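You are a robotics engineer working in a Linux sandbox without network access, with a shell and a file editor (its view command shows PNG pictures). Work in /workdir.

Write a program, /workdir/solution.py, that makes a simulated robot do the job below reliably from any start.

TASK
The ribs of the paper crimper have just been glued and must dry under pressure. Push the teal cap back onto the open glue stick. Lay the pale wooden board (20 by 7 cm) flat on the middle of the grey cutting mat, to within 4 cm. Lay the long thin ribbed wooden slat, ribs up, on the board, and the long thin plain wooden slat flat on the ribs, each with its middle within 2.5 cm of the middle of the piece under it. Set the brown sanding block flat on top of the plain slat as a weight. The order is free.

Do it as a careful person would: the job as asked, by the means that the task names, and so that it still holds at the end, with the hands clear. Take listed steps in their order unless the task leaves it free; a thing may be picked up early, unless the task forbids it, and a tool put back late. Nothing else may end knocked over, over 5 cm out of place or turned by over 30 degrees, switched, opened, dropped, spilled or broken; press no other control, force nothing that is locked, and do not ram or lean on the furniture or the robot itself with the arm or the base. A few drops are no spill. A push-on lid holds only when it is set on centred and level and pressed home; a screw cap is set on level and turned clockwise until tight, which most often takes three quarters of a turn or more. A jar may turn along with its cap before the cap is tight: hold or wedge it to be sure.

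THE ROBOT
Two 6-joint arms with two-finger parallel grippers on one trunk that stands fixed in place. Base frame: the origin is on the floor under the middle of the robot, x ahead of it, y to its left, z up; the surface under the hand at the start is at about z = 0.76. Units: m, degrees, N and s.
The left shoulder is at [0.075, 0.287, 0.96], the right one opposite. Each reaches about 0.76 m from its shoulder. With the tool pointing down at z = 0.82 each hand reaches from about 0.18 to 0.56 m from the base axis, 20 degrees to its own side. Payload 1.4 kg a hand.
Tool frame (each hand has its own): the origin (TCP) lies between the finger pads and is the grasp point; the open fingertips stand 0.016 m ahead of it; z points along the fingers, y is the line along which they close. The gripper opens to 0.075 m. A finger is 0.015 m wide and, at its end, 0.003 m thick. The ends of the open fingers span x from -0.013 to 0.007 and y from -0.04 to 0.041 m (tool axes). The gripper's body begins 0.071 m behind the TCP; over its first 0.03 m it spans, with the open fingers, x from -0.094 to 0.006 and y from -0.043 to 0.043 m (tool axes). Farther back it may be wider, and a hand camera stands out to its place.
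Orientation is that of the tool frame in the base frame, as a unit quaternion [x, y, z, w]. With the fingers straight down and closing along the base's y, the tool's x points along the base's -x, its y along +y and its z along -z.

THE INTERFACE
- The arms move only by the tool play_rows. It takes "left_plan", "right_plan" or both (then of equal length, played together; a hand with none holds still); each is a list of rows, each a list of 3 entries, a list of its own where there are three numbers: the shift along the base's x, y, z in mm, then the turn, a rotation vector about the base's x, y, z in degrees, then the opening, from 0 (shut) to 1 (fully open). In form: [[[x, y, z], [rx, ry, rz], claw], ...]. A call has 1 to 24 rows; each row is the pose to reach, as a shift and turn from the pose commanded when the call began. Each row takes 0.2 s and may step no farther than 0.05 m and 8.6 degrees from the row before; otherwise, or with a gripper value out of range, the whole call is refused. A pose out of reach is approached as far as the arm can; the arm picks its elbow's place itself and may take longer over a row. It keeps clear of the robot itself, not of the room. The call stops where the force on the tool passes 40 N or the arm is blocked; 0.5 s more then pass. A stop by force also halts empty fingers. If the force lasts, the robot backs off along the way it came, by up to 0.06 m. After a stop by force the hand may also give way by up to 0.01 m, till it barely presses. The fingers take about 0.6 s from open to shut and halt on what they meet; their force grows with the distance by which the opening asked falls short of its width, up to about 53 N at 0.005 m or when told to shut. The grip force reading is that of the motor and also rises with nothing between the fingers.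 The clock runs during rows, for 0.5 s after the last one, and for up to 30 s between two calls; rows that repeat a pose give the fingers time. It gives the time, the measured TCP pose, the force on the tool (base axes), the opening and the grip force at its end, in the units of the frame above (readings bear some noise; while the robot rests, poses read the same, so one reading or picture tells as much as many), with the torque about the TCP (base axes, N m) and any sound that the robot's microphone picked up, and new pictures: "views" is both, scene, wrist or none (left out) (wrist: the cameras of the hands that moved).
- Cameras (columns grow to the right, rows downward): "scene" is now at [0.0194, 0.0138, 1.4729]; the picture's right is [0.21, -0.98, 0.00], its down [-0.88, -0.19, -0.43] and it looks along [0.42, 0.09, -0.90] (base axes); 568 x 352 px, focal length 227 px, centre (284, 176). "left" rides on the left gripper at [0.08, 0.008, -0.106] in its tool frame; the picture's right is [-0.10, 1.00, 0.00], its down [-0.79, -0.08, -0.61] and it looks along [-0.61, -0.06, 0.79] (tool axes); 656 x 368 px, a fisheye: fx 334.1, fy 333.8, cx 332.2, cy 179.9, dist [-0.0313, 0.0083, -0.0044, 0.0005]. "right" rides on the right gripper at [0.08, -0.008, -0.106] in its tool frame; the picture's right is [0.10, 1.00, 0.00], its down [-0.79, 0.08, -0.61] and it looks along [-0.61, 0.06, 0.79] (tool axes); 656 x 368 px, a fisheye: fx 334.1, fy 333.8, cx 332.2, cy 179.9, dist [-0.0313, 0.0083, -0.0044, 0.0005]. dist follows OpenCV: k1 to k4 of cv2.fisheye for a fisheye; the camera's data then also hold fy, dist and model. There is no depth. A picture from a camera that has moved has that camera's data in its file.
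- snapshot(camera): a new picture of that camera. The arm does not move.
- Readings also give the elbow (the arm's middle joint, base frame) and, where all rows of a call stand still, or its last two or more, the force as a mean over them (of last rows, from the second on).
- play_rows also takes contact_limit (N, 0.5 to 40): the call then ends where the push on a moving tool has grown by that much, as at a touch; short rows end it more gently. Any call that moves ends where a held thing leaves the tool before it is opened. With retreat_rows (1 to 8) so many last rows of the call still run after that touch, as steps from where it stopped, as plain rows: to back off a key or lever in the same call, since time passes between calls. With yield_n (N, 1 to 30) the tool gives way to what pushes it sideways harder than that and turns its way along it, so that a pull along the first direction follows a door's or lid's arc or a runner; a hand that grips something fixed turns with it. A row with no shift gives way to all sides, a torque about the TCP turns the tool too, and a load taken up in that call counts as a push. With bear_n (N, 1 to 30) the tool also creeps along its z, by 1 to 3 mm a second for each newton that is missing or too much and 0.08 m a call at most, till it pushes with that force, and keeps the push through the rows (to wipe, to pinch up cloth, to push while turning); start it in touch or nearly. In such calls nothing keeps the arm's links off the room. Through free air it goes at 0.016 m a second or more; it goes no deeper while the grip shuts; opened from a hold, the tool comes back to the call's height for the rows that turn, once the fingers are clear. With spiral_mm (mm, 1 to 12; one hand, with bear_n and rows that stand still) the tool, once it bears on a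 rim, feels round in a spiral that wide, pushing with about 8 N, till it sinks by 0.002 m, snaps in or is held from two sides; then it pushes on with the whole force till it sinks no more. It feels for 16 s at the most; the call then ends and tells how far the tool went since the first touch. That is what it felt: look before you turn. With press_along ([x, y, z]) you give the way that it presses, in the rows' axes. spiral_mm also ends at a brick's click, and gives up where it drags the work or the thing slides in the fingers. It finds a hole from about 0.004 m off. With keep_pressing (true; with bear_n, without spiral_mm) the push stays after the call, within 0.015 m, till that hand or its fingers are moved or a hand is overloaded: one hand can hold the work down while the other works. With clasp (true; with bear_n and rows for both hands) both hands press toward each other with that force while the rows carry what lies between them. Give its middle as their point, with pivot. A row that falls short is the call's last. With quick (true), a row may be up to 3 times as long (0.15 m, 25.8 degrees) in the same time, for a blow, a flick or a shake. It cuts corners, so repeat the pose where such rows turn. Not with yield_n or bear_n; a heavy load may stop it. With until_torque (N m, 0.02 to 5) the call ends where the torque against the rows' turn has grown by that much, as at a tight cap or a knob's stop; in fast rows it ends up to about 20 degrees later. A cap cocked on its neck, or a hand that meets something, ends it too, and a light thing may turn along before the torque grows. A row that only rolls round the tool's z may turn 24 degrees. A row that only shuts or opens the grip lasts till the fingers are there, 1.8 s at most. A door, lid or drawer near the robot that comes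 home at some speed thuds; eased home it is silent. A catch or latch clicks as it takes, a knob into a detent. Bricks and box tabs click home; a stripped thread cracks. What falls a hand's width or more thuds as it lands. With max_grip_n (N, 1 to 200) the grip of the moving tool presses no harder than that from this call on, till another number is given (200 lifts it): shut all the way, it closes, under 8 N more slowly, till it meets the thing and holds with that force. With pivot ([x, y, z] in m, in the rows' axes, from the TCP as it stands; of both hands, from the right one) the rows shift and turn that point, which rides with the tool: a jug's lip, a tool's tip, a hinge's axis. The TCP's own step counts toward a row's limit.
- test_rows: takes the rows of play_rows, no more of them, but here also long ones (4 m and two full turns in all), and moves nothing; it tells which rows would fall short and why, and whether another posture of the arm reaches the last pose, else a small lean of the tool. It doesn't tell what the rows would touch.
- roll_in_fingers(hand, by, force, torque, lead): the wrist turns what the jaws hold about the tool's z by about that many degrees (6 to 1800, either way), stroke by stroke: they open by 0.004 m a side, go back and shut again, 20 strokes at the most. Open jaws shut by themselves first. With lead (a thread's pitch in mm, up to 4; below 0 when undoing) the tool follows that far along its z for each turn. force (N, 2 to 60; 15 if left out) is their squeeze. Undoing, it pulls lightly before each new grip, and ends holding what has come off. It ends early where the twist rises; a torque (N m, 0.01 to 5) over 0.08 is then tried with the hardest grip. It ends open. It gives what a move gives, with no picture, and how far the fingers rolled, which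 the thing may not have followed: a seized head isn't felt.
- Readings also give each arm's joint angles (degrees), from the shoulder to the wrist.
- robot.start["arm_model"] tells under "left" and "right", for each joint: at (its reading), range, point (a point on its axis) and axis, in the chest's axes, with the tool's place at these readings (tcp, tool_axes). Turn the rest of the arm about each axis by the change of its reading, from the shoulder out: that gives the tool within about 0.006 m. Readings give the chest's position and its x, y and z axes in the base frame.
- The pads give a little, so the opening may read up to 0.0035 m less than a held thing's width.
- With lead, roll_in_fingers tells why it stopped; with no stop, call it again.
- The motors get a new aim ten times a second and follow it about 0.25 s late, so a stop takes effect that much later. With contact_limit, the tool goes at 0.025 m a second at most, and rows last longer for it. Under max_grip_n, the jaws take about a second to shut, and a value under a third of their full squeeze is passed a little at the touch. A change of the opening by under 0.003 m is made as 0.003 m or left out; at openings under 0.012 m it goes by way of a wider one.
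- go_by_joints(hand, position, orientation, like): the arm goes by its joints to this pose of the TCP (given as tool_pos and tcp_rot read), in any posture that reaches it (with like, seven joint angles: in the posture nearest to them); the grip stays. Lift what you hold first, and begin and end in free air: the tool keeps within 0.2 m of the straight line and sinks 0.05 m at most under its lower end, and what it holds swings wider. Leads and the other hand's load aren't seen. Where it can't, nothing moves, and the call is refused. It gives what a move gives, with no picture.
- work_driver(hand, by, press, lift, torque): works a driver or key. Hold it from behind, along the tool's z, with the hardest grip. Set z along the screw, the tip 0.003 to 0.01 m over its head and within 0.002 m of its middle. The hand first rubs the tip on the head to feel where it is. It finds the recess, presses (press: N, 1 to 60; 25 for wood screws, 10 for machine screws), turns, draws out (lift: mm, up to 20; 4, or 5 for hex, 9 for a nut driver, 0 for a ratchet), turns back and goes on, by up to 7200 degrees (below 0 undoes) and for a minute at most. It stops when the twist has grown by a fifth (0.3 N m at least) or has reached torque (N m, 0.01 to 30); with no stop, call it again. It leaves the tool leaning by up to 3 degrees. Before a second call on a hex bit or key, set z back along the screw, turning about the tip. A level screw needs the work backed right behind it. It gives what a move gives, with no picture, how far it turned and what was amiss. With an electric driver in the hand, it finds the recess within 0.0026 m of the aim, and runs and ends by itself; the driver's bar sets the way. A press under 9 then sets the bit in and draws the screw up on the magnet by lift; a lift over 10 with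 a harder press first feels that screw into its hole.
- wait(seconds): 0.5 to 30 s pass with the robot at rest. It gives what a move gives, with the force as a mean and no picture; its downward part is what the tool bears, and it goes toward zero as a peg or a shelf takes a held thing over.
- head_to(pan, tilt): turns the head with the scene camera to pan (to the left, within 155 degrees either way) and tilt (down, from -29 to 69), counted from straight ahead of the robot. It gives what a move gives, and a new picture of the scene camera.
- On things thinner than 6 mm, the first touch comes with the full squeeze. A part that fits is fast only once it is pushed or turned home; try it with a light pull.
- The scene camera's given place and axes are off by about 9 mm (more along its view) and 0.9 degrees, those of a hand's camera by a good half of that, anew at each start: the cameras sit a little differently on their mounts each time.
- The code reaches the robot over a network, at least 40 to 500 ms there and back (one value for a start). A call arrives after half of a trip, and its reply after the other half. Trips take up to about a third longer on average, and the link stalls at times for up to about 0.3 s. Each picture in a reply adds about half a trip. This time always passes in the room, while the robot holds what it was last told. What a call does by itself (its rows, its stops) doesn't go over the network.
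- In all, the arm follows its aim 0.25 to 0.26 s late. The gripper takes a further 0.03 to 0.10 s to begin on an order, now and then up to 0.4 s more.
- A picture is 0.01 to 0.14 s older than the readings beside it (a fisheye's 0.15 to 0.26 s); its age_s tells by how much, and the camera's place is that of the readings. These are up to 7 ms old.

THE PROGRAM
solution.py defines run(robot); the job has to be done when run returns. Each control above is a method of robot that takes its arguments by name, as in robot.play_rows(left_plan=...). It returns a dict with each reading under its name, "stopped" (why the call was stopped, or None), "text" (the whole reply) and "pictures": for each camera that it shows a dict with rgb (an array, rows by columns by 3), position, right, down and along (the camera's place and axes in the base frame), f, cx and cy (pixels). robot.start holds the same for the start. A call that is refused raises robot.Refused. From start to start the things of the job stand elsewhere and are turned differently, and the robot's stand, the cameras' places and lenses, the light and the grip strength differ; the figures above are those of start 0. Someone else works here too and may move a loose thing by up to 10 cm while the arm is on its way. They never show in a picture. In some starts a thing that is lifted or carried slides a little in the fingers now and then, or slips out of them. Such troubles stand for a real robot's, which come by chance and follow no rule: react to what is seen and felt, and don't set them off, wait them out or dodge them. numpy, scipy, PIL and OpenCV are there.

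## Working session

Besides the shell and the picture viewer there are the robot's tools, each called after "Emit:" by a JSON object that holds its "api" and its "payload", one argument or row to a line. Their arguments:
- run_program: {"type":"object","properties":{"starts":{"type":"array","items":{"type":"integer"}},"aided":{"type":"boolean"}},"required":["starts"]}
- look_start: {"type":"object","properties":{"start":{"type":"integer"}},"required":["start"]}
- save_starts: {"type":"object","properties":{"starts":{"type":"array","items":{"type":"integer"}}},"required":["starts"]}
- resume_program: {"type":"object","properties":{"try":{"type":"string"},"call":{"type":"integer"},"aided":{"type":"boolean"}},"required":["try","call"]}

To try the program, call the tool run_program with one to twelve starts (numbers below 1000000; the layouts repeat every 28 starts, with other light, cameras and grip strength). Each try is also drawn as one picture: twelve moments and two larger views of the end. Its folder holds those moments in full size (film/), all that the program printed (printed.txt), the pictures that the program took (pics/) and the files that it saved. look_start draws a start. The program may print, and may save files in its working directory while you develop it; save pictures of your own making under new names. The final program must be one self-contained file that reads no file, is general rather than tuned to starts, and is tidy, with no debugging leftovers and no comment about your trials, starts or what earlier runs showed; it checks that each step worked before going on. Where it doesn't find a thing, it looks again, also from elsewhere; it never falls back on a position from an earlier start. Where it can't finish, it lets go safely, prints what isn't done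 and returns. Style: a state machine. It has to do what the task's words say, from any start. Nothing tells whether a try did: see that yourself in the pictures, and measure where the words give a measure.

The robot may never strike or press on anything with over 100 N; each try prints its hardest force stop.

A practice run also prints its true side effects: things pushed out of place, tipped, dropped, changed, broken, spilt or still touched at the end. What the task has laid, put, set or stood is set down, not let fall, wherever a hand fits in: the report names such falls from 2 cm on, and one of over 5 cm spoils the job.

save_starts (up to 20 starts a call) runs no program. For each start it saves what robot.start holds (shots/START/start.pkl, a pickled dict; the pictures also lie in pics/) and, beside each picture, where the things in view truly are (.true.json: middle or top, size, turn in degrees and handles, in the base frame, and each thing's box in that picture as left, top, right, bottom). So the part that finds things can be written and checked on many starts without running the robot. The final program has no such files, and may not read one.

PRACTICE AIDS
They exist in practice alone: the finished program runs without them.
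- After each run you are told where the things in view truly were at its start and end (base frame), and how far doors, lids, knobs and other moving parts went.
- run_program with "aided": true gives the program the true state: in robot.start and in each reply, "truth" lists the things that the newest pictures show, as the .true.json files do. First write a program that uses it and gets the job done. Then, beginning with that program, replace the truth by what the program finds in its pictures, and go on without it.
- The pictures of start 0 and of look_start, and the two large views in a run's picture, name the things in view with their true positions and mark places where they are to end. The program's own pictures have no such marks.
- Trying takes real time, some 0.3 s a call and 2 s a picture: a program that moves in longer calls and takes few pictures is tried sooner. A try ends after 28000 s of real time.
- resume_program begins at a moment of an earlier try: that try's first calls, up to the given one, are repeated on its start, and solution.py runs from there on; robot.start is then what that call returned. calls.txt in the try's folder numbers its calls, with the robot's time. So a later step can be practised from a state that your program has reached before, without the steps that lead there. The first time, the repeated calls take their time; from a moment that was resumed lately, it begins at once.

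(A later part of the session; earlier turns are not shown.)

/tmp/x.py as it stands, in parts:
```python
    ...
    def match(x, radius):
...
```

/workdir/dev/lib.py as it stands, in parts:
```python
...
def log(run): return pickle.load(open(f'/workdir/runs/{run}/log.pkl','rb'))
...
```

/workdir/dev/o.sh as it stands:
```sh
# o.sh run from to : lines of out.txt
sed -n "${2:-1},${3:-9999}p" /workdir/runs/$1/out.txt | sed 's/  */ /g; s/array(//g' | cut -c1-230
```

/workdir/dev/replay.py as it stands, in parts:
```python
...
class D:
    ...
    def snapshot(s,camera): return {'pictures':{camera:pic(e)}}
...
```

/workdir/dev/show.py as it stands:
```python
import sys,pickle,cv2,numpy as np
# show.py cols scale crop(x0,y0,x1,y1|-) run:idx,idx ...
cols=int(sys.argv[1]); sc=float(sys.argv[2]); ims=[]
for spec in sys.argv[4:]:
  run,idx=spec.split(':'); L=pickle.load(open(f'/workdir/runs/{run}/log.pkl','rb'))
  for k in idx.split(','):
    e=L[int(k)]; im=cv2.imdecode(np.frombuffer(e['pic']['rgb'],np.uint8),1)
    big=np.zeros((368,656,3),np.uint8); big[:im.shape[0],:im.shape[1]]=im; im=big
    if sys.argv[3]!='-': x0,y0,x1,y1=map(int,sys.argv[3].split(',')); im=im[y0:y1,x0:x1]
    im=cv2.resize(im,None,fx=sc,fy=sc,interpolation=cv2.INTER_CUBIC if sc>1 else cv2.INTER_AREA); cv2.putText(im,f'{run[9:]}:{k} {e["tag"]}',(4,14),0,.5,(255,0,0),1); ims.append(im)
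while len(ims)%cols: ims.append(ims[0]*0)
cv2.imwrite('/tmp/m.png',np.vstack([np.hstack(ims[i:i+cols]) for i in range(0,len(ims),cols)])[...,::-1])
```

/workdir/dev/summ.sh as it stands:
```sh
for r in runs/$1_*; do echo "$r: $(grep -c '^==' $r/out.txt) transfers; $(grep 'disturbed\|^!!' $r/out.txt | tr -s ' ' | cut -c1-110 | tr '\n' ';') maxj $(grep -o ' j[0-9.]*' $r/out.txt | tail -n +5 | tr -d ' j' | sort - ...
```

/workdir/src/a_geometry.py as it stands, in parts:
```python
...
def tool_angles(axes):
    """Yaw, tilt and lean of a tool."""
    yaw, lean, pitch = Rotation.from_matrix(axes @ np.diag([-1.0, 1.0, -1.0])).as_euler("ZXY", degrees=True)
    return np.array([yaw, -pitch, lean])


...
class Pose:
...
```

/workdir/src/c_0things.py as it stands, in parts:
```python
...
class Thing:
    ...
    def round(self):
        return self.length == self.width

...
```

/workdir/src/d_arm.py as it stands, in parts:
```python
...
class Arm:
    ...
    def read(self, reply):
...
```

Emit:
{"api": "run_program", "payload": {
  "starts": [102,103,104,105,106,107,108,109,110,111,112,113],
  "aided": true
}}

```text
start 102: the program ran to its end; ended at 506 s after 282 calls; force stops 0; side effects: none; picture: runs/028_start102/film.png
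truly, at the start (base frame, m): glue stick middle [0.365, -0.133, 0.806], turned 143.0 degrees; scrap board middle [0.474, -0.162, 0.768], turned 61.0 degrees; cutting mat top [0.482, -0.017, 0.762], turned -45.0 degrees; three-rib crimper slat middle [0.598, -0.275, 0.762], turned 45.0 degrees; spare slat middle [0.312, 0.153, 0.762], turned 45.0 degrees; sanding block middle [0.487, 0.012, 0.777], turned 45.0 degrees; glue stick cap middle [0.297, -0.057, 0.774], turned -45.0 degrees; cutting mat middle [0.482, -0.017, 0.761], turned -45.0 degrees
truly, at the end (base frame, m): glue stick middle [0.365, -0.133, 0.806], turned 143.0 degrees; scrap board middle [0.482, -0.016, 0.768], turned 1.0 degrees; three-rib crimper slat middle [0.478, -0.017, 0.776], turned 1.0 degrees; spare slat middle [0.477, -0.016, 0.78], turned 1.0 degrees; sanding block middle [0.475, -0.017, 0.797], turned 1.0 degrees; glue stick cap middle [0.365, -0.133, 0.844], turned -46.0 degrees
truly, parts that move: pen button slides from 0 (shut) to 5 (open) mm: -0 at the start, -0 to -0 on the way, -0 at the end; spring clamp arm turns from 0 (shut) to 36 (open) degrees: -0 at the start, -0 to -0 on the way, -0 at the end; spring clamp arm turns from 0 (shut) to 36 (open) degrees: -0 at the start, -0 to -0 on the way, -0 at the end; spring clamp arm turns from 0 (shut) to 36 (open) degrees: -0 at the start, -0 to -0 on the way, -0 at the end
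CARRY: the right arm was stopped: stopped in row 7 (right hand): the held thing left the tool; the commanded pose is now the measured one
Done: the cap is on, and the board, both slats and the block are stacked on the mat.

start 103: the program ran to its end; ended at 500 s after 260 calls; force stops 0; side effects: none; picture: runs/028_start103/film.png
truly, at the start (base frame, m): glue stick middle [0.429, 0.032, 0.806], turned 13.0 degrees; scrap board middle [0.471, -0.089, 0.768], turned 83.0 degrees; cutting mat top [0.482, -0.017, 0.762], turned -45.0 degrees; three-rib crimper slat middle [0.661, -0.308, 0.762], turned 45.0 degrees; spare slat middle [0.363, 0.178, 0.762], turned 45.0 degrees; sanding block middle [0.542, 0.138, 0.777], turned 39.0 degrees; glue stick cap middle [0.297, -0.056, 0.774], turned -45.0 degrees; cutting mat middle [0.482, -0.017, 0.761], turned -45.0 degrees
truly, at the end (base frame, m): glue stick middle [0.429, 0.031, 0.806], turned 13.0 degrees; scrap board middle [0.493, -0.026, 0.768], turned 0.0 degrees; three-rib crimper slat middle [0.492, -0.026, 0.776], turned 0.0 degrees; spare slat middle [0.492, -0.028, 0.78], turned -1.0 degrees; sanding block middle [0.489, -0.024, 0.797], turned 0.0 degrees; glue stick cap middle [0.429, 0.031, 0.844], turned -31.0 degrees; pen button middle [0.612, -0.445, 0.767], slid to -0.0 (shut 0.0, open 0.005)
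truly, parts that move: pen button slides from 0 (shut) to 5 (open) mm: -0 at the start, -0 to -0 on the way, -0 at the end; spring clamp arm turns from 0 (shut) to 36 (open) degrees: -0 at the start, -0 to -0 on the way, -0 at the end; spring clamp arm turns from 0 (shut) to 36 (open) degrees: -0 at the start, -0 to -0 on the way, -0 at the end; spring clamp arm turns from 0 (shut) to 36 (open) degrees: -0 at the start, -0 to -0 on the way, -0 at the end
Done: the cap is on, and the board, both slats and the block are stacked on the mat.

start 104: the program ran to its end; ended at 473 s after 266 calls; force stops 0; side effects: none; picture: runs/028_start104/film.png
truly, at the start (base frame, m): glue stick middle [0.359, 0.035, 0.806], turned 52.0 degrees; scrap board middle [0.415, -0.085, 0.768], turned 164.0 degrees; cutting mat top [0.479, -0.002, 0.762], turned -90.0 degrees; three-rib crimper slat middle [0.542, -0.309, 0.762], turned 0.0 degrees; spare slat middle [0.388, 0.274, 0.762], turned 0.0 degrees; sanding block middle [0.573, 0.077, 0.777], turned 113.0 degrees; glue stick cap middle [0.32, 0.1, 0.774], turned -90.0 degrees; cutting mat middle [0.479, -0.002, 0.761], turned -90.0 degrees; pen button middle [0.268, -0.397, 0.767], slid to -0.0 (shut 0.0, open 0.005); ballpoint pen middle [0.333, -0.407, 0.768], turned 171.0 degrees
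truly, at the end (base frame, m): glue stick middle [0.359, 0.034, 0.806], turned 52.0 degrees; scrap board middle [0.479, -0.003, 0.768], turned 130.0 degrees; cutting mat top [0.478, -0.003, 0.762], turned -90.0 degrees; three-rib crimper slat middle [0.48, -0.003, 0.776], turned -50.0 degrees; spare slat middle [0.479, -0.002, 0.78], turned -50.0 degrees; sanding block middle [0.478, -0.002, 0.797], turned 130.0 degrees; pen button middle [0.268, -0.397, 0.767], slid to -0.0 (shut 0.0, open 0.005); ballpoint pen middle [0.333, -0.407, 0.768], turned 171.0 degrees; pink bag print middle [0.437, -0.551, 0.771], its own corners [[0.257, -0.733, 0.76], [0.671, -0.653, 0.76], [0.616, -0.369, 0.76], [0.202, -0.449, 0.76]], 100% lying open; glue stick cap middle [0.359, 0.034, 0.844], turned -75.0 degrees
truly, parts that move: pen button slides from 0 (shut) to 5 (open) mm: -0 at the start, -0 to -0 on the way, -0 at the end; spring clamp arm turns from 0 (shut) to 36 (open) degrees: -0 at the start, -0 to -0 on the way, -0 at the end; spring clamp arm turns from 0 (shut) to 36 (open) degrees: -0 at the start, -0 to -0 on the way, -0 at the end; spring clamp arm turns from 0 (shut) to 36 (open) degrees: -0 at the start, -0 to -0 on the way, -0 at the end
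Done: the cap is on, and the board, both slats and the block are stacked on the mat.

start 105: the program ran to its end; ended at 589 s after 274 calls; force stops 0; side effects: none; picture: runs/028_start105/film.png
truly, at the start (base frame, m): glue stick middle [0.49, 0.066, 0.806], turned -94.0 degrees; scrap board middle [0.458, -0.156, 0.768], turned -2.0 degrees; cutting mat top [0.517, 0.019, 0.762], turned -45.0 degrees; three-rib crimper slat middle [0.73, -0.042, 0.762], turned 45.0 degrees; spare slat middle [0.373, 0.265, 0.762], turned 45.0 degrees; sanding block middle [0.588, 0.063, 0.777], turned -138.0 degrees; glue stick cap middle [0.332, -0.021, 0.774], turned -45.0 degrees; cutting mat middle [0.517, 0.019, 0.761], turned -45.0 degrees
truly, at the end (base frame, m): glue stick middle [0.49, 0.066, 0.806], turned -94.0 degrees; scrap board middle [0.518, -0.009, 0.768], turned 61.0 degrees; cutting mat top [0.517, 0.019, 0.762], turned -45.0 degrees; three-rib crimper slat middle [0.515, -0.006, 0.776], turned 60.0 degrees; spare slat middle [0.516, -0.005, 0.78], turned 60.0 degrees; sanding block middle [0.515, -0.006, 0.797], turned -120.0 degrees
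truly, parts that move: pen button slides from 0 (shut) to 5 (open) mm: -0 at the start, -0 to -0 on the way, -0 at the end; spring clamp arm turns from 0 (shut) to 36 (open) degrees: -0 at the start, -0 to -0 on the way, -0 at the end; spring clamp arm turns from 0 (shut) to 36 (open) degrees: -0 at the start, -0 to -0 on the way, -0 at the end
Done: the cap is on, and the board, both slats and the block are stacked on the mat.

start 106: the program ran to its end; ended at 416 s after 204 calls; force stops 0; side effects: none; picture: runs/028_start106/film.png
truly, at the start (base frame, m): glue stick middle [0.367, 0.04, 0.806], turned 39.0 degrees; scrap board middle [0.422, -0.132, 0.768], turned -9.0 degrees; cutting mat top [0.482, -0.017, 0.762], turned -45.0 degrees; three-rib crimper slat middle [0.727, -0.1, 0.762], turned 45.0 degrees; spare slat middle [0.371, 0.202, 0.762], turned 45.0 degrees; sanding block middle [0.459, 0.117, 0.777], turned -15.0 degrees; glue stick cap middle [0.297, -0.057, 0.774], turned -45.0 degrees; cutting mat middle [0.482, -0.017, 0.761], turned -45.0 degrees
truly, at the end (base frame, m): glue stick middle [0.367, 0.04, 0.806], turned 39.0 degrees; scrap board middle [0.48, -0.017, 0.768], turned 21.0 degrees; three-rib crimper slat middle [0.478, -0.016, 0.776], turned 21.0 degrees; spare slat middle [0.478, -0.017, 0.78], turned 21.0 degrees; sanding block middle [0.476, -0.017, 0.797], turned 21.0 degrees; glue stick cap middle [0.367, 0.04, 0.844], turned -105.0 degrees
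truly, parts that move: pen button slides from 0 (shut) to 5 (open) mm: -0 at the start, -0 to -0 on the way, -0 at the end; spring clamp arm turns from 0 (shut) to 36 (open) degrees: -0 at the start, -0 to -0 on the way, -0 at the end; spring clamp arm turns from 0 (shut) to 36 (open) degrees: -0 at the start, -0 to -0 on the way, -0 at the end; spring clamp arm turns from 0 (shut) to 36 (open) degrees: -0 at the start, -0 to -0 on the way, -0 at the end
Done: the cap is on, and the board, both slats and the block are stacked on the mat.

start 107: the program ran to its end; ended at 384 s after 208 calls; force stops 0; side effects: none; picture: runs/028_start107/film.png
truly, at the start (base frame, m): glue stick middle [0.242, -0.045, 0.806], turned -30.0 degrees; scrap board middle [0.549, -0.113, 0.768], turned 49.0 degrees; cutting mat top [0.482, -0.017, 0.762], turned -45.0 degrees; three-rib crimper slat middle [0.665, -0.264, 0.762], turned 45.0 degrees; spare slat middle [0.269, 0.12, 0.762], turned 45.0 degrees; sanding block middle [0.53, 0.108, 0.777], turned -77.0 degrees; glue stick cap middle [0.297, -0.057, 0.774], turned -45.0 degrees; cutting mat middle [0.482, -0.017, 0.761], turned -45.0 degrees; ballpoint pen middle [0.665, -0.406, 0.768], turned -144.0 degrees
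truly, at the end (base frame, m): glue stick middle [0.242, -0.046, 0.806], turned -30.0 degrees; scrap board middle [0.482, -0.016, 0.768], turned -10.0 degrees; cutting mat top [0.482, -0.017, 0.762], turned -45.0 degrees; three-rib crimper slat middle [0.483, -0.016, 0.776], turned -10.0 degrees; spare slat middle [0.483, -0.016, 0.78], turned 170.0 degrees; sanding block middle [0.481, -0.014, 0.797], turned -10.0 degrees; glue stick cap middle [0.242, -0.046, 0.844], turned 9.0 degrees
truly, parts that move: pen button slides from 0 (shut) to 5 (open) mm: -0 at the start, -0 to -0 on the way, -0 at the end; spring clamp arm turns from 0 (shut) to 36 (open) degrees: -0 at the start, -0 to -0 on the way, -0 at the end; spring clamp arm turns from 0 (shut) to 36 (open) degrees: -0 at the start, -0 to -0 on the way, -0 at the end; spring clamp arm turns from 0 (shut) to 36 (open) degrees: -0 at the start, -0 to -0 on the way, -0 at the end
Done: the cap is on, and the board, both slats and the block are stacked on the mat.

start 108: the program ran to its end; ended at 410 s after 203 calls; force stops 0; side effects: none; picture: runs/028_start108/film.png
truly, at the start (base frame, m): glue stick middle [0.303, 0.073, 0.806], turned 106.0 degrees; scrap board middle [0.452, -0.104, 0.768], turned -86.0 degrees; cutting mat top [0.446, 0.019, 0.762], turned -45.0 degrees; three-rib crimper slat middle [0.581, -0.194, 0.762], turned 45.0 degrees; spare slat middle [0.38, 0.231, 0.762], turned 45.0 degrees; sanding block middle [0.431, 0.099, 0.777], turned -144.0 degrees; glue stick cap middle [0.262, -0.021, 0.774], turned -45.0 degrees; cutting mat middle [0.446, 0.019, 0.761], turned -45.0 degrees; pen button middle [0.576, -0.409, 0.767], slid to -0.0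 (shut 0.0, open 0.005); ballpoint pen middle [0.63, -0.37, 0.768], turned -144.0 degrees
truly, at the end (base frame, m): glue stick middle [0.304, 0.073, 0.806], turned 106.0 degrees; scrap board middle [0.444, 0.011, 0.768], turned -159.0 degrees; cutting mat top [0.446, 0.019, 0.762], turned -45.0 degrees; three-rib crimper slat middle [0.438, 0.033, 0.776], turned 17.0 degrees; spare slat middle [0.444, 0.007, 0.776], turned 18.0 degrees; sanding block middle [0.431, 0.099, 0.777], turned -144.0 degrees; glue stick cap middle [0.304, 0.073, 0.844], turned -91.0 degrees; pen button middle [0.576, -0.409, 0.767], slid to -0.0 (shut 0.0, open 0.005)
truly, parts that move: pen button slides from 0 (shut) to 5 (open) mm: -0 at the start, -0 to -0 on the way, -0 at the end; spring clamp arm turns from 0 (shut) to 36 (open) degrees: -0 at the start, -0 to -0 on the way, -0 at the end; spring clamp arm turns from 0 (shut) to 36 (open) degrees: -0 at the start, -0 to -0 on the way, -0 at the end; spring clamp arm turns from 0 (shut) to 36 (open) degrees: -0 at the start, -0 to -0 on the way, -0 at the end
GRASP: the plain slat is not held: the fingers are 0 mm apart
DECIDE: there is no way to move the plain slat
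DECIDE: there is no way to move the plain slat
DECIDE: there is no way to move the plain slat
DECIDE: there is no way to move the plain slat
DECIDE: there is no way to move the plain slat
DECIDE: there is no way to move the plain slat
DECIDE: there is no way to move the plain slat
DECIDE: there is no way to move the plain slat
DECIDE: there is no way to move the plain slat
DECIDE: there is no way to move the plain slat
DECIDE: there is no way to move the plain slat
DECIDE: there is no way to move the plain slat
DECIDE: there is no way to move the plain slat
DECIDE: there is no way to move the plain slat
Not done: the ribbed slat is not in its place; the plain slat is not in its place; the sanding block is not in its place

start 109: the program ran to its end; ended at 439 s after 240 calls; force stops 0; side effects: none; picture: runs/028_start109/film.png
truly, at the start (base frame, m): glue stick middle [0.48, -0.098, 0.806], turned -66.0 degrees; scrap board middle [0.384, -0.218, 0.768], turned 87.0 degrees; cutting mat top [0.482, -0.087, 0.762], turned -45.0 degrees; three-rib crimper slat middle [0.664, -0.231, 0.762], turned 45.0 degrees; spare slat middle [0.401, 0.127, 0.762], turned 45.0 degrees; sanding block middle [0.527, 0.127, 0.777], turned 57.0 degrees; glue stick cap middle [0.297, -0.127, 0.774], turned -45.0 degrees; cutting mat middle [0.482, -0.087, 0.761], turned -45.0 degrees
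truly, at the end (base frame, m): glue stick middle [0.468, -0.133, 0.806], turned -67.0 degrees; scrap board middle [0.46, -0.071, 0.768], turned -19.0 degrees; cutting mat top [0.482, -0.087, 0.762], turned -45.0 degrees; three-rib crimper slat middle [0.459, -0.072, 0.776], turned -19.0 degrees; spare slat middle [0.456, -0.071, 0.78], turned -19.0 degrees; sanding block middle [0.455, -0.071, 0.797], turned -19.0 degrees; glue stick cap middle [0.468, -0.133, 0.844], turned -105.0 degrees; cutting mat middle [0.482, -0.087, 0.761], turned -45.0 degrees
truly, parts that move: pen button slides from 0 (shut) to 5 (open) mm: -0 at the start, -0 to -0 on the way, -0 at the end; spring clamp arm turns from 0 (shut) to 36 (open) degrees: -0 at the start, -0 to -0 on the way, -0 at the end; spring clamp arm turns from 0 (shut) to 36 (open) degrees: -0 at the start, -0 to -0 on the way, -0 at the end; spring clamp arm turns from 0 (shut) to 36 (open) degrees: -0 at the start, -0 to -0 on the way, -0 at the end
Done: the cap is on, and the board, both slats and the block are stacked on the mat.

start 110: the program ran to its end; ended at 468 s after 257 calls; force stops 0; side effects: none; picture: runs/028_start110/film.png
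truly, at the start (base frame, m): glue stick middle [0.508, 0.059, 0.806], turned -134.0 degrees; scrap board middle [0.492, -0.066, 0.768], turned 111.0 degrees; cutting mat top [0.482, -0.017, 0.762], turned -45.0 degrees; three-rib crimper slat middle [0.687, -0.148, 0.762], turned 45.0 degrees; spare slat middle [0.44, 0.25, 0.762], turned 45.0 degrees; sanding block middle [0.608, 0.109, 0.777], turned 96.0 degrees; glue stick cap middle [0.297, -0.056, 0.774], turned -45.0 degrees; cutting mat middle [0.482, -0.017, 0.761], turned -45.0 degrees
truly, at the end (base frame, m): glue stick middle [0.508, 0.059, 0.806], turned -134.0 degrees; scrap board middle [0.462, -0.035, 0.768], turned -29.0 degrees; three-rib crimper slat middle [0.463, -0.034, 0.776], turned -29.0 degrees; spare slat middle [0.462, -0.033, 0.78], turned -29.0 degrees; sanding block middle [0.46, -0.033, 0.797], turned 151.0 degrees
truly, parts that move: pen button slides from 0 (shut) to 5 (open) mm: -0 at the start, -0 to -0 on the way, -0 at the end; spring clamp arm turns from 0 (shut) to 36 (open) degrees: -0 at the start, -0 to -0 on the way, -0 at the end; spring clamp arm turns from 0 (shut) to 36 (open) degrees: -0 at the start, -0 to -0 on the way, -0 at the end; spring clamp arm turns from 0 (shut) to 36 (open) degrees: -0 at the start, -0 to -0 on the way, -0 at the end
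Done: the cap is on, and the board, both slats and the block are stacked on the mat.

start 111: the program ran to its end; ended at 543 s after 254 calls; force stops 0; side effects: none; picture: runs/028_start111/film.png
truly, at the start (base frame, m): glue stick middle [0.349, 0.006, 0.806], turned 163.0 degrees; scrap board middle [0.479, -0.122, 0.768], turned 72.0 degrees; cutting mat top [0.482, -0.017, 0.762], turned -45.0 degrees; three-rib crimper slat middle [0.743, -0.203, 0.762], turned 45.0 degrees; spare slat middle [0.283, 0.192, 0.762], turned 45.0 degrees; sanding block middle [0.462, 0.075, 0.777], turned -67.0 degrees; glue stick cap middle [0.297, -0.057, 0.774], turned -45.0 degrees; cutting mat middle [0.482, -0.017, 0.761], turned -45.0 degrees
truly, at the end (base frame, m): glue stick middle [0.349, 0.007, 0.806], turned 163.0 degrees; scrap board middle [0.481, -0.017, 0.768], turned 110.0 degrees; cutting mat top [0.482, -0.017, 0.762], turned -45.0 degrees; three-rib crimper slat middle [0.482, -0.019, 0.776], turned 110.0 degrees; spare slat middle [0.482, -0.019, 0.78], turned 110.0 degrees; sanding block middle [0.481, -0.019, 0.797], turned -70.0 degrees; glue stick cap middle [0.349, 0.007, 0.844], turned -76.0 degrees
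truly, parts that move: pen button slides from 0 (shut) to 5 (open) mm: -0 at the start, -0 to -0 on the way, -0 at the end; spring clamp arm turns from 0 (shut) to 36 (open) degrees: -0 at the start, -0 to -0 on the way, -0 at the end; spring clamp arm turns from 0 (shut) to 36 (open) degrees: -0 at the start, -0 to -0 on the way, -0 at the end; spring clamp arm turns from 0 (shut) to 36 (open) degrees: -0 at the start, -0 to -0 on the way, -0 at the end
Done: the cap is on, and the board, both slats and the block are stacked on the mat.

start 112: the program ran to its end; ended at 531 s after 257 calls; force stops 0; side effects: none; picture: runs/028_start112/film.png
truly, at the start (base frame, m): glue stick middle [0.377, -0.049, 0.806], turned -26.0 degrees; scrap board middle [0.427, -0.136, 0.768], turned -153.0 degrees; cutting mat top [0.446, 0.019, 0.762], turned -45.0 degrees; three-rib crimper slat middle [0.612, -0.061, 0.762], turned 45.0 degrees; spare slat middle [0.358, 0.261, 0.762], turned 45.0 degrees; sanding block middle [0.443, 0.122, 0.777], turned 43.0 degrees; glue stick cap middle [0.262, -0.021, 0.774], turned -45.0 degrees; cutting mat middle [0.446, 0.019, 0.761], turned -45.0 degrees
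truly, at the end (base frame, m): glue stick middle [0.378, -0.05, 0.806], turned -25.0 degrees; scrap board middle [0.456, 0.028, 0.768], turned 160.0 degrees; three-rib crimper slat middle [0.459, 0.028, 0.776], turned -21.0 degrees; spare slat middle [0.459, 0.026, 0.78], turned -21.0 degrees; sanding block middle [0.456, 0.027, 0.797], turned -21.0 degrees; glue stick cap middle [0.378, -0.05, 0.844], turned 15.0 degrees; finished prop bag middle [0.601, 0.531, 0.783]
truly, parts that move: pen button slides from 0 (shut) to 5 (open) mm: -0 at the start, -0 to -0 on the way, -0 at the end; spring clamp arm turns from 0 (shut) to 36 (open) degrees: -0 at the start, -0 to -0 on the way, -0 at the end; spring clamp arm turns from 0 (shut) to 36 (open) degrees: -0 at the start, -0 to -0 on the way, -0 at the end; spring clamp arm turns from 0 (shut) to 36 (open) degrees: -0 at the start, -0 to -0 on the way, -0 at the end
Done: the cap is on, and the board, both slats and the block are stacked on the mat.

start 113: the program ran to its end; ended at 484 s after 214 calls; force stops 0; side effects: none; picture: runs/028_start113/film.png
truly, at the start (base frame, m): glue stick middle [0.392, 0.072, 0.806], turned -90.0 degrees; scrap board middle [0.482, -0.166, 0.768], turned 35.0 degrees; cutting mat top [0.517, 0.019, 0.762], turned -45.0 degrees; three-rib crimper slat middle [0.731, -0.16, 0.762], turned 45.0 degrees; spare slat middle [0.385, 0.142, 0.762], turned 45.0 degrees; sanding block middle [0.598, 0.078, 0.777], turned 16.0 degrees; glue stick cap middle [0.332, -0.021, 0.774], turned -45.0 degrees; cutting mat middle [0.517, 0.019, 0.761], turned -45.0 degrees
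truly, at the end (base frame, m): glue stick middle [0.392, 0.072, 0.806], turned -90.0 degrees; scrap board middle [0.501, 0.018, 0.768], turned 100.0 degrees; three-rib crimper slat middle [0.502, 0.017, 0.776], turned 100.0 degrees; spare slat middle [0.502, 0.015, 0.78], turned -80.0 degrees; sanding block middle [0.502, 0.016, 0.797], turned -80.0 degrees; glue stick cap middle [0.392, 0.072, 0.844], turned -45.0 degrees
truly, parts that move: pen button slides from 0 (shut) to 5 (open) mm: -0 at the start, -0 to -0 on the way, -0 at the end; spring clamp arm turns from 0 (shut) to 36 (open) degrees: -0 at the start, -0 to -0 on the way, -0 at the end; spring clamp arm turns from 0 (shut) to 36 (open) degrees: -0 at the start, -0 to -0 on the way, -0 at the end; spring clamp arm turns from 0 (shut) to 36 (open) degrees: -0 at the start, -0 to -0 on the way, -0 at the end
Done: the cap is on, and the board, both slats and the block are stacked on the mat.
```

```bash
cd /workdir && sh dev/summ.sh 028 | cut -c1-200; sh dev/o.sh 028_start108 28 85 | cut -c1-200
```

```text
runs/028_start102: 7 transfers; !! carry Trouble('the right arm was stopped: stopped in row 7 (right hand): the held thing left the tool; the ; maxj 3.0 4.2  doubts 0
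runs/028_start103: 7 transfers;  disturbed [('board', 76)]; maxj 4.4 4.9  doubts 0
runs/028_start104: 8 transfers;  disturbed [('ribbed slat', 13)]; disturbed [('sanding block', 102)]; maxj 3.6 5.5  doubts 0
runs/028_start105: 7 transfers;  maxj 2.7 2.8  doubts 0
runs/028_start106: 6 transfers;  disturbed [('ribbed slat', 13)]; maxj 2.8 2.9  doubts 0
runs/028_start107: 5 transfers;  maxj 2.0 2.0  doubts 6
runs/028_start108: 5 transfers; !! grasp Trouble('the plain slat is not held: the fingers are 0 mm apart') call 184;!! decide Trouble('there is no way to move the plain slat') call 190;!! decide Troub
runs/028_start109: 6 transfers;  maxj 2.2 7.0  doubts 0
runs/028_start110: 6 transfers;  maxj 4.1 4.1  doubts 0
runs/028_start111: 6 transfers;  maxj 2.8 3.6  doubts 0
runs/028_start112: 6 transfers;  maxj 4.7 5.0  doubts 8
runs/028_start113: 5 transfers;  maxj 2.6 2.6  doubts 10
 look 19 r carry 177/177 j2.4 *board[ 0. 0.3 -0.5 0.4 1. ] op59.3 
 look 20 r carry 138/143 j2.1 *board[-0.2 -0.6 -0.4 -0.4 0. ] op59.3 
 look 21 r set_d 150/150 j0.8 *board[-0.3 -0. 0. -0.2 0. ] op59.3 
 touch [ 0.4 -0.5 -0.3] aim depth -5.9 F [-1.7 -1.1 1.3]
 look 22 r relea 197/206 j1.2 *board[-0.1 -0.1 0. 0. 0. ] 
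 look 23 r relea 294/305 j0.5 *board[-0.1 -0. 0. 0.1 0. ] 
 placed (target-true) [ 0. -0. 0. -0.2 0. ]
== ribbed slat right tilt 20 lean 0 off -19 cost 0.2 [ 0.585 -0.196 0.76 ] -135 -> [0.45 0.002 0.774] -160 7s t=191 call 96
 look 24 r appro 262/269 j2.9 *ribbed[-0.4 0.6 0.5 -0.1 0. ] 
 look 25 r appro 193/194 j1.3 *ribbed[-0.9 0.4 0.5 -0.1 0. ] 
 touch [-0.7 -0.9 -0.4] aim depth -10.6 F [-2.6 -1. 2.8]
 look 26 r grasp 146/147 j0.7 *ribbed[-0.6 -0.2 1.1 -0.3 1. ] op18.2 
 look 27 r carry 154/154 j1.7 *ribbed[-0.4 0.1 0.3 0.5 1. ] op18.2 
 look 28 r carry 163/164 j0.7 *ribbed[-0.3 0.5 0.9 -0.2 1. ] op18.2 
 look 29 r carry 255/255 j0.7 *ribbed[-0.2 0.4 1.4 -0.1 0. ] op18.2 
 look 30 r set_d 252/252 j0.3 *ribbed[-0.5 0.2 1.2 0.2 0. ] op18.2 
 touch [-0.5 -0.5 3.2] tips 2.2 F [-0.7 0. 0.9]
 look 31 r relea 249/252 j1.5 *ribbed[ 0.2 -0.4 0.5 0.2 0. ] 
 look 32 r relea 286/298 j1.9 *ribbed[-0.2 -0.4 0.5 0.3 0. ] 
 placed (target-true) [ 0.7 -1.3 0.5 0.1 0. ]
== plain slat left tilt 14 lean 0 off -3 cost 0.1 [0.382 0.228 0.76 ] 45 -> [0.449 0.003 0.779] 20 13s t=245 call 131
 look 33 l appro 210/212 j3.1 *plain [-0.6 0.7 -0.5 -0. 0. ] 
 look 34 l appro 95/95 j1.7 *plain [ 0.2 0.8 -0.5 -0.3 0. ] 
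 touch [-1.2 0.9 0.4] aim depth -7.7 F [-0.8 0.3 5.6]
 look 35 l grasp 93/93 j1.1 *plain [ 0.4 -0.2 -1.8 -0.4 0. ] op18.2 
 look 36 l carry 108/113 j0.4 *plain [ 0.2 -0.1 -1.2 0.1 1. ] op18.2 
 look 37 l carry 170/171 j1.3 *plain [ 0.9 -0.3 -2.4 -0.4 1. ] op18.2 
 look 38 l carry 239/239 j1.6 *plain [ 0.8 0.6 -2.5 -0. 1. ] op18.2 
 look 39 l set_d 241/241 j1.5 *plain [ 1. 0.3 -2.3 0.4 0. ] op18.2 
 touch [ 1.3 -1.3 -2.1] tips 0.1 F [ 3.7 -4.6 1.4]
 look 40 l relea 242/251 j1.4 ~plain 15 *plain [-8.9 1.3 4.5 0.1 0. ] ~ribbed26 
 look 41 l relea 294/308 j1.6 *plain [-7.4 1.5 4.5 -0.1 0. ] 
 placed (target-true) [0.8 2.5 4.5 2.3 0. ]
== plain slat right tilt 14 lean 0 off -3 cost 0.7 [ 0.442 -0.001 0.779] 18 -> [ 0.48 -0.08 0.762] 15 9s t=314 call 171
 look 42 r appro 284/298 j0.3 *plain [-6.9 1.2 4.5 -0. 0. ] 
 look 43 r appro 232/240 j0.7 *plain [-8.2 0.8 4.5 0. 0. ] 
!! grasp Trouble('the plain slat is not held: the fingers are 0 mm apart') call 184
 look 44 s surve ~plain 38 plain [ 6. 26. -13. -1. 0.] ribbed[ -0. -10. 0. 1. 0.] 
!! decide Trouble('there is no way to move the plain slat') call 190
 look 45 s surve plain [ 6. 26. -13. -1. 0.] ribbed[ -0. -10. 0. 1. 0.] 
!! decide Trouble('there is no way to move the plain slat') call 191
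 look 46 s surve plain [ 6. 26. -13. -1. 0.] ribbed[ -0. -10. 0. 1. 0.] 
!! decide Trouble('there is no way to move the plain slat') call 192
 look 47 s surve plain [ 6. 26. -13. -1. 0.] ribbed[ -0. -10. 0. 1. 0.] 
!! decide Trouble('there is no way to move the plain slat') call 193
 look 48 s surve plain [ 6. 26. -13. -1. 0.] ribbed[ -0. -10. 0. 1. 0.] 
!! decide Trouble('there is no way to move the plain slat') call 194
 look 49 s surve plain [ 6. 26. -13. -1. 0.] ribbed[ -0. -10. 0. 1. 0.] 
!! decide Trouble('there is no way to move the plain slat') call 195
 look 50 s surve plain [ 6. 26. -13. -1. 0.] ribbed[ -0. -10. 0. 1. 0.] 
!! decide Trouble('there is no way to move the plain slat') call 196
 look 51 s surve plain [ 6. 26. -13. -1. 0.] ribbed[ -0. -10. 0. 1. 0.] 
!! decide Trouble('there is no way to move the plain slat') call 197
 look 52 s surve plain [ 6. 26. -13. -1. 0.] ribbed[ -0. -10. 0. 1. 0.] 
!! decide Trouble('there is no way to move the plain slat') call 198
 look 53 s surve plain [ 6. 26. -13. -1. 0.] ribbed[ -0. -10. 0. 1. 0.] 
!! decide Trouble('there is no way to move the plain slat') call 199
 look 54 s surve plain [ 6. 26. -13. -1. 0.] ribbed[ -0. -10. 0. 1. 0.] 
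```

```bash
cd /workdir && python3 dev/show.py 3 1 - 028_start108:38,39,40,41,42,43; cat > /tmp/t.py <<'EOF'
exec(open('/workdir/dev/lib.py').read())
L=log('028_start108')
for k in range(35,44):
    e=L[k]; T=e['T']; t=Pose(*e['tool']); o=[]
    for n in('three-rib crimper slat','spare slat','scrap board'): o.append((n[:5],T[n]['centre'],T[n]['yaw'],T[n].get('tilt'),T[n].get('foot_top_z')))
    print(k,e['call'],t.p.round(4),tool_angles(t.R).round(1),*o)
EOF
python3 /tmp/t.py; sed -n '157,170p' runs/028_start108/calls.txt | tr '\n' ';'; grep -h 'tips' runs/02[678]_*/out.txt | awk '{for(i=1;i<=NF;i++) if($i=="tips") print $(i+1)}' | sort -n | tr '\n' ' '
```

```text
35 146 [0.381 0.226 0.792] [44.3 14.   0.1] ('three', [0.445, 0.006, 0.776], 20.0, 0, [0.774, 0.779]) ('spare', [0.38, 0.232, 0.776], 45.0, 0, [0.774, 0.778]) ('scrap', [0.446, 0.005, 0.768], -160.0, 0, [0.762, 0.774])
36 149 [0.465 0.205 0.827] [35.  13.5 -0. ] ('three', [0.445, 0.006, 0.776], 20.0, 0, [0.774, 0.779]) ('spare', [0.464, 0.21, 0.81], 35.0, 1, [0.808, 0.813]) ('scrap', [0.446, 0.005, 0.768], -160.0, 0, [0.762, 0.774])
37 152 [0.475 0.12  0.833] [27.6 13.5  0.2] ('three', [0.445, 0.006, 0.776], 20.0, 0, [0.774, 0.779]) ('spare', [0.474, 0.125, 0.817], 28.0, 1, [0.814, 0.819]) ('scrap', [0.446, 0.005, 0.768], -160.0, 0, [0.762, 0.774])
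38 155 [0.446 0.002 0.82 ] [20.  13.7  0.1] ('three', [0.445, 0.006, 0.776], 20.0, 0, [0.774, 0.779]) ('spare', [0.445, 0.005, 0.804], 20.0, 1, [0.802, 0.805]) ('scrap', [0.446, 0.005, 0.768], -160.0, 0, [0.762, 0.774])
39 158 [0.445 0.002 0.809] [20.5 13.6 -0.1] ('three', [0.445, 0.006, 0.776], 20.0, 0, [0.774, 0.779]) ('spare', [0.444, 0.005, 0.793], 20.0, 0, [0.791, 0.795]) ('scrap', [0.446, 0.005, 0.768], -160.0, 0, [0.762, 0.774])
40 167 [0.444 0.002 0.834] [20.3 12.9  0.3] ('three', [0.441, 0.023, 0.776], 18.0, 0, [0.774, 0.779]) ('spare', [0.445, 0.003, 0.776], 18.0, 0, [0.774, 0.777]) ('scrap', [0.446, 0.007, 0.768], -159.0, 0, [0.762, 0.774])
41 171 [ 0.414 -0.008  0.894] [20.5  4.5  0.5] ('three', [0.441, 0.023, 0.776], 18.0, 0, [0.774, 0.779]) ('spare', [0.445, 0.003, 0.776], 18.0, 0, [0.774, 0.777]) ('scrap', [0.446, 0.007, 0.768], -159.0, 0, [0.762, 0.774])
42 177 [ 0.404 -0.018  0.902] [17.9  5.2  0.1] ('three', [0.441, 0.023, 0.776], 18.0, 0, [0.774, 0.779]) ('spare', [0.445, 0.003, 0.776], 18.0, 0, [0.774, 0.777]) ('scrap', [0.446, 0.007, 0.768], -159.0, 0, [0.762, 0.774])
43 181 [ 0.439 -0.002  0.838] [18.5 13.8  0. ] ('three', [0.441, 0.023, 0.776], 18.0, 0, [0.774, 0.779]) ('spare', [0.445, 0.003, 0.776], 18.0, 0, [0.774, 0.777]) ('scrap', [0.446, 0.007, 0.768], -159.0, 0, [0.762, 0.774])
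157 296.7 s wait;158 296.8 s snapshot;159 299.0 s play_rows;160 300.2 s play_rows;161 301.4 s play_rows;162 302.6 s play_rows;163 304.0 s play_rows;164 305.4 s play_rows;165 307.6 s play_rows;166 308.7 s wait;167 308.8 s snapshot;168 311.8 s play_rows;169 313.1 s play_rows;170 314.2 s wait;-0.0 0.1 0.2 0.2 0.2 0.4 0.5 0.5 0.6 0.7 0.7 0.7 0.7 0.7 0.7 0.8 0.9 1.0 1.0 1.0 1.0 1.0 1.0 1.1 1.2 1.2 1.2 1.3 1.3 1.4 1.4 1.4 1.4 1.4 1.5 1.6 1.7 1.7 1.8 1.8 1.8 1.9 2.0 2.0 2.0 2.0 2.0 2.1 2.1 2.2 2.2 2.2 2.2 2.2 2.3 2.3 2.3 2.3 2.4 2.4 2.4 2.5 2.6 2.7 2.7 2.8 2.9 3.0 3.2 3.4 3.5 
```

View /tmp/m.png

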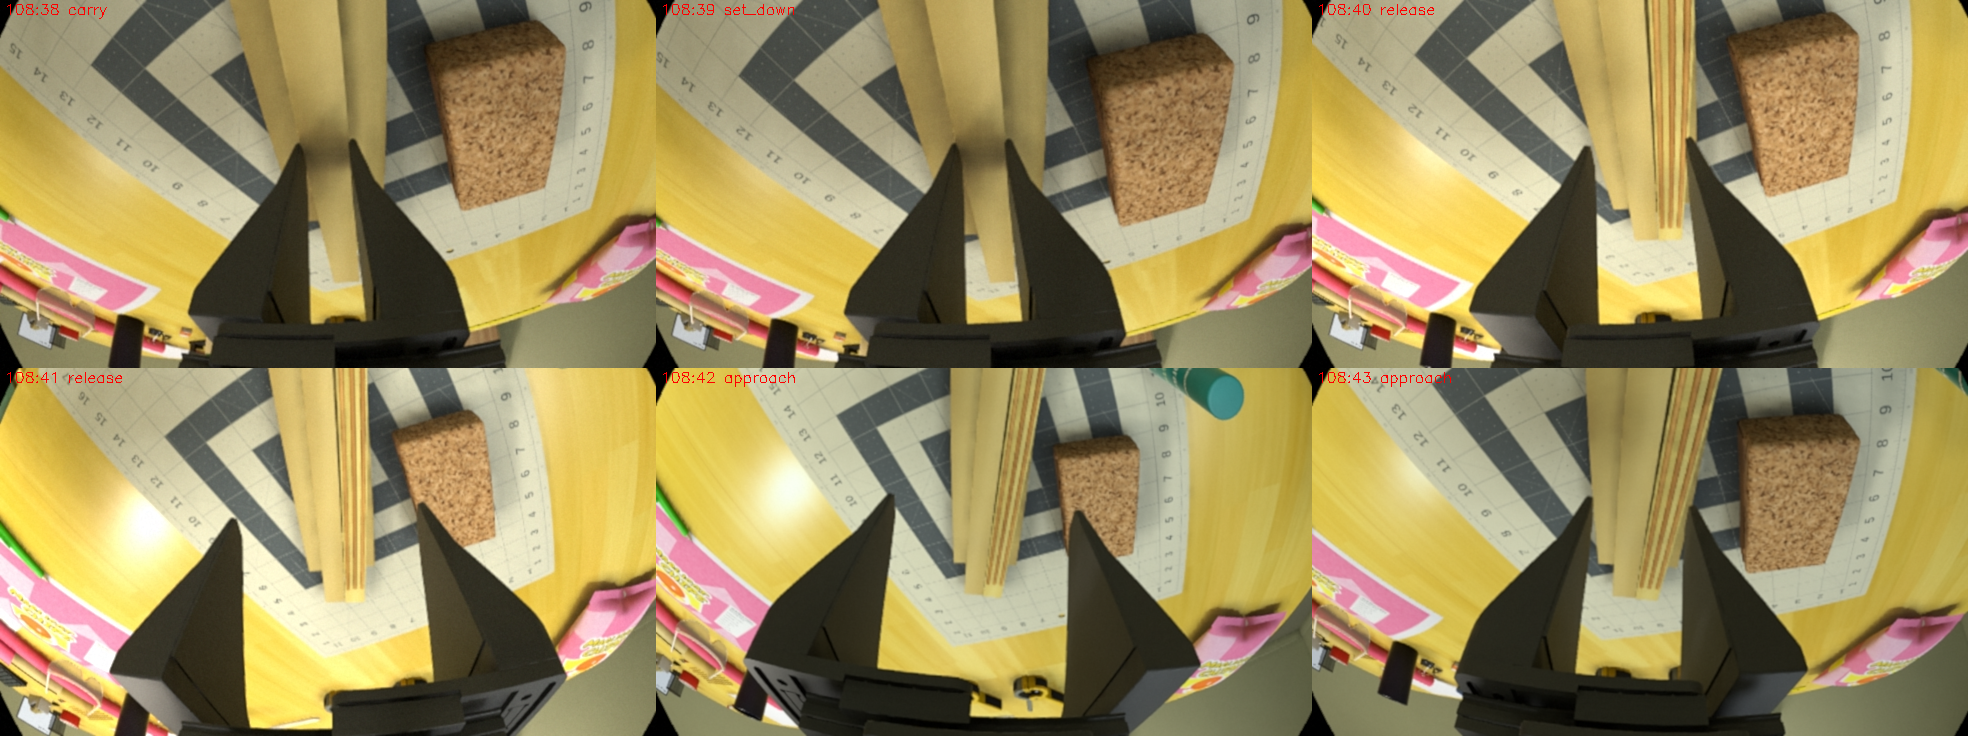

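```bash
cd /workdir && python3 - <<'EOF'
import glob,re,numpy as np
v=[]
for f in glob.glob('runs/02[678]_*/out.txt'):
    for l in open(f):
        m=re.match(r'\s+touch \[(.*?)\] tips (\S+)',l)
        if m: v.append([*map(float,m[1].split()),float(m[2])])
v=np.array(v); print(len(v),v.mean(0).round(1),v.std(0).round(1),v.min(0),v.max(0))
EOF
cat dev/replay.py | head -20; cat mk_truth.sh; head -c 600 runs/024_start70/printed.txt; ls runs/024_start70 runs/025_start70
```

```text
71 [-0.1 -0.1  0.9  1.6] [0.7 0.7 1.3 0.8] [-1.3 -1.6 -2.8 -0. ] [2.5 2.9 3.9 3.5]
# replay.py run [verbose] : feeds logged pictures to Sight, compares with the truth in the mat's frame
exec(open('/workdir/dev/lib.py').read())
run=sys.argv[1]; L=log(run); V=len(sys.argv)>2
st=pickle.load(open(f'/workdir/shots/{int(run.split("start")[1])%28}/start.pkl','rb'))
arms={n:Arm(n,st) for n in('left','right')}
class D:
    def settle(s): pass
    def snapshot(s,camera): return {'pictures':{camera:pic(e)}}
    def head_to(s,**k): return {'pictures':{'scene':pic(e)}}
d=D(); d.robot=d; S=Sight(d); HEAD_POSES=HEAD_POSES[:1]; R=[]; held=None; t0=time.time()
import os
DBG=os.environ.get('DBG','').split(':'); ims=[]
_of=Sighting.of
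def of(view,guess,others):
    r=_of(view,guess,others); trust=int(not ims or ims[-1][0]!=k)
    if len(DBG)>1 and guess.name.startswith(DBG[0]) and str(k) in DBG[1].split(','):
        dd=rel(T[guess.name],e).pose.inverse(); print('      ',k,'trust',trust,'guess',((dd@guess.pose).p*1e3).round(),'fit',((dd@r.thing.pose).p*1e3).round(),'%.1f'%wrap((dd@r.thing.pose).yaw,180),r.fit.agreeing,r.fit.expected,'sup %.2f'%r.support,'pin',r.clear,'hue',has_its_hue(view,r.thing,others),'grain %.4f'%view.grain(guess.pose.p))
        if not ims or ims[-1][0]!=k: ims.append((k,big(e,1.5)))
        p=r.thing.pose; dots(ims[-1][1],view.project(p.apply(outline(guess,p.inverse().apply(view.pose.p))[0])),(255,0,0) if trust>.5 else (0,0,255),1.5)
        save([i for _,i in ims],min(2,len(ims)),os.environ.get('OUTP','/tmp/m.png'))
cd /workdir; cat src/[a-f]_*.py dev/truth_sight.py src/h_job.py dev/tracer.py > solution.py; python3 -m pyflakes solution.py 2>/dev/null | head; python3 -m py_compile solution.py
start [0.5195, -0.004, 0.7959] [-10.9, 8.4, 0.3] 0.0183 [('scrap', [0.517, -0.004, 0.768], -159.0, 0), ('three', [0.516, 0.0, 0.776], 20.0, 0), ('spare', [0.519, -0.006, 0.781], 20.0, 1)]
0.021 [0.5195, -0.0042, 0.7962] [-4.9, 3.0, 0.3] 0.0213 [('scrap', [0.515, 0.0, 0.768], -159.0, 0), ('three', [0.516, 0.003, 0.776], 19.0, 0), ('spare', [0.52, -0.007, 0.779], 20.0, 21)]
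0.025 [0.5186, -0.0029, 0.796] [-5.8, 4.4, 0.4] 0.0253 [('scrap', [0.515, 0.0, 0.768], -159.0, 0), ('three', [0.515, 0.004, 0.776], 19.0, 0), ('spare', [0.52, -0.007, 0.779], 20.0, 18)]
0.03 [0.5183, -0.0042, 0.7967] [-0.2, -runs/024_start70:
calls.txt
film
film.png
pics
printed.txt
solution.py

runs/025_start70:
calls.txt
film
film.png
pics
printed.txt
solution.py
```

```bash
cd /workdir && cat > solution.py <<'EOF'
def show(robot,tag):
    r=robot.snapshot(camera='left')
    T=[(t['name'][:5],t['centre'],t['yaw'],t.get('tilt')) for t in r['truth'] if t['name'][:5] in('three','spare','scrap')]
    print(tag,r.get('left_tool_pos'),r.get('left_wrist_force'),r.get('left_opening'),T)
def run(robot):
    show(robot,'start')
    for c in (.021,.025,.029,.038):
        robot.play_rows(left_plan=[[[0,0,0],[0,0,0],c/.075]]*3,views='none'); robot.wait(seconds=.5); show(robot,c)
EOF
```

```text
(no output)
```

Emit:
{"api": "resume_program", "payload": {
  "try": "028_start108",
  "call": 163,
  "aided": true
}}

```text
start 108: the program ran to its end; ended at 314 s after 13 calls; force stops 0; side effects: crimper base is still touched; picture: runs/029_start108/film.png
truly, at the start (base frame, m): glue stick middle [0.303, 0.073, 0.806], turned 106.0 degrees; scrap board middle [0.452, -0.104, 0.768], turned -86.0 degrees; cutting mat top [0.446, 0.019, 0.762], turned -45.0 degrees; three-rib crimper slat middle [0.581, -0.194, 0.762], turned 45.0 degrees; spare slat middle [0.38, 0.231, 0.762], turned 45.0 degrees; sanding block middle [0.431, 0.099, 0.777], turned -144.0 degrees; glue stick cap middle [0.262, -0.021, 0.774], turned -45.0 degrees; cutting mat middle [0.446, 0.019, 0.761], turned -45.0 degrees; pen button middle [0.576, -0.409, 0.767], slid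 to -0.0 (shut 0.0, open 0.005); ballpoint pen middle [0.63, -0.37, 0.768], turned -144.0 degrees
truly, at the end (base frame, m): glue stick middle [0.304, 0.073, 0.806], turned 106.0 degrees; scrap board middle [0.445, 0.009, 0.768], turned -159.0 degrees; cutting mat top [0.446, 0.019, 0.762], turned -45.0 degrees; three-rib crimper slat middle [0.44, 0.026, 0.776], turned 18.0 degrees; spare slat middle [0.445, 0.005, 0.776], turned 18.0 degrees; sanding block middle [0.431, 0.099, 0.777], turned -144.0 degrees; cutting mat middle [0.446, 0.019, 0.761], turned -45.0 degrees; glue stick cap middle [0.304, 0.073, 0.844], turned -91.0 degrees; ballpoint pen middle [0.63, -0.37, 0.768], turned -144.0 degrees; spring clamp middle [0.807, 0.27, 0.773], turned -131.0 degrees
truly, parts that move: pen button slides from 0 (shut) to 5 (open) mm: -0 at the start, -0 to -0 on the way, -0 at the end; spring clamp arm turns from 0 (shut) to 36 (open) degrees: -0 at the start, -0 to -0 on the way, -0 at the end; spring clamp arm turns from 0 (shut) to 36 (open) degrees: -0 at the start, -0 to -0 on the way, -0 at the end; spring clamp arm turns from 0 (shut) to 36 (open) degrees: -0 at the start, -0 to -0 on the way, -0 at the end
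start None None None [('scrap', [0.446, 0.007, 0.768], -159.0, 0), ('three', [0.441, 0.023, 0.776], 18.0, 0), ('spare', [0.445, 0.005, 0.781], 19.0, 0)]
0.021 None None None [('scrap', [0.446, 0.007, 0.768], -159.0, 0), ('three', [0.441, 0.023, 0.776], 18.0, 0), ('spare', [0.445, 0.003, 0.776], 18.0, 0)]
0.025 None None None [('scrap', [0.446, 0.007, 0.768], -159.0, 0), ('three', [0.441, 0.023, 0.776], 18.0, 0), ('spare', [0.445, 0.003, 0.776], 18.0, 0)]
0.029 None None None [('scrap', [0.446, 0.007, 0.768], -159.0, 0), ('three', [0.441, 0.023, 0.776], 18.0, 0), ('spare', [0.445, 0.003, 0.776], 18.0, 0)]
0.038 None None None [('scrap', [0.445, 0.009, 0.768], -159.0, 0), ('three', [0.44, 0.026, 0.776], 18.0, 0), ('spare', [0.445, 0.005, 0.776], 18.0, 0)]
```

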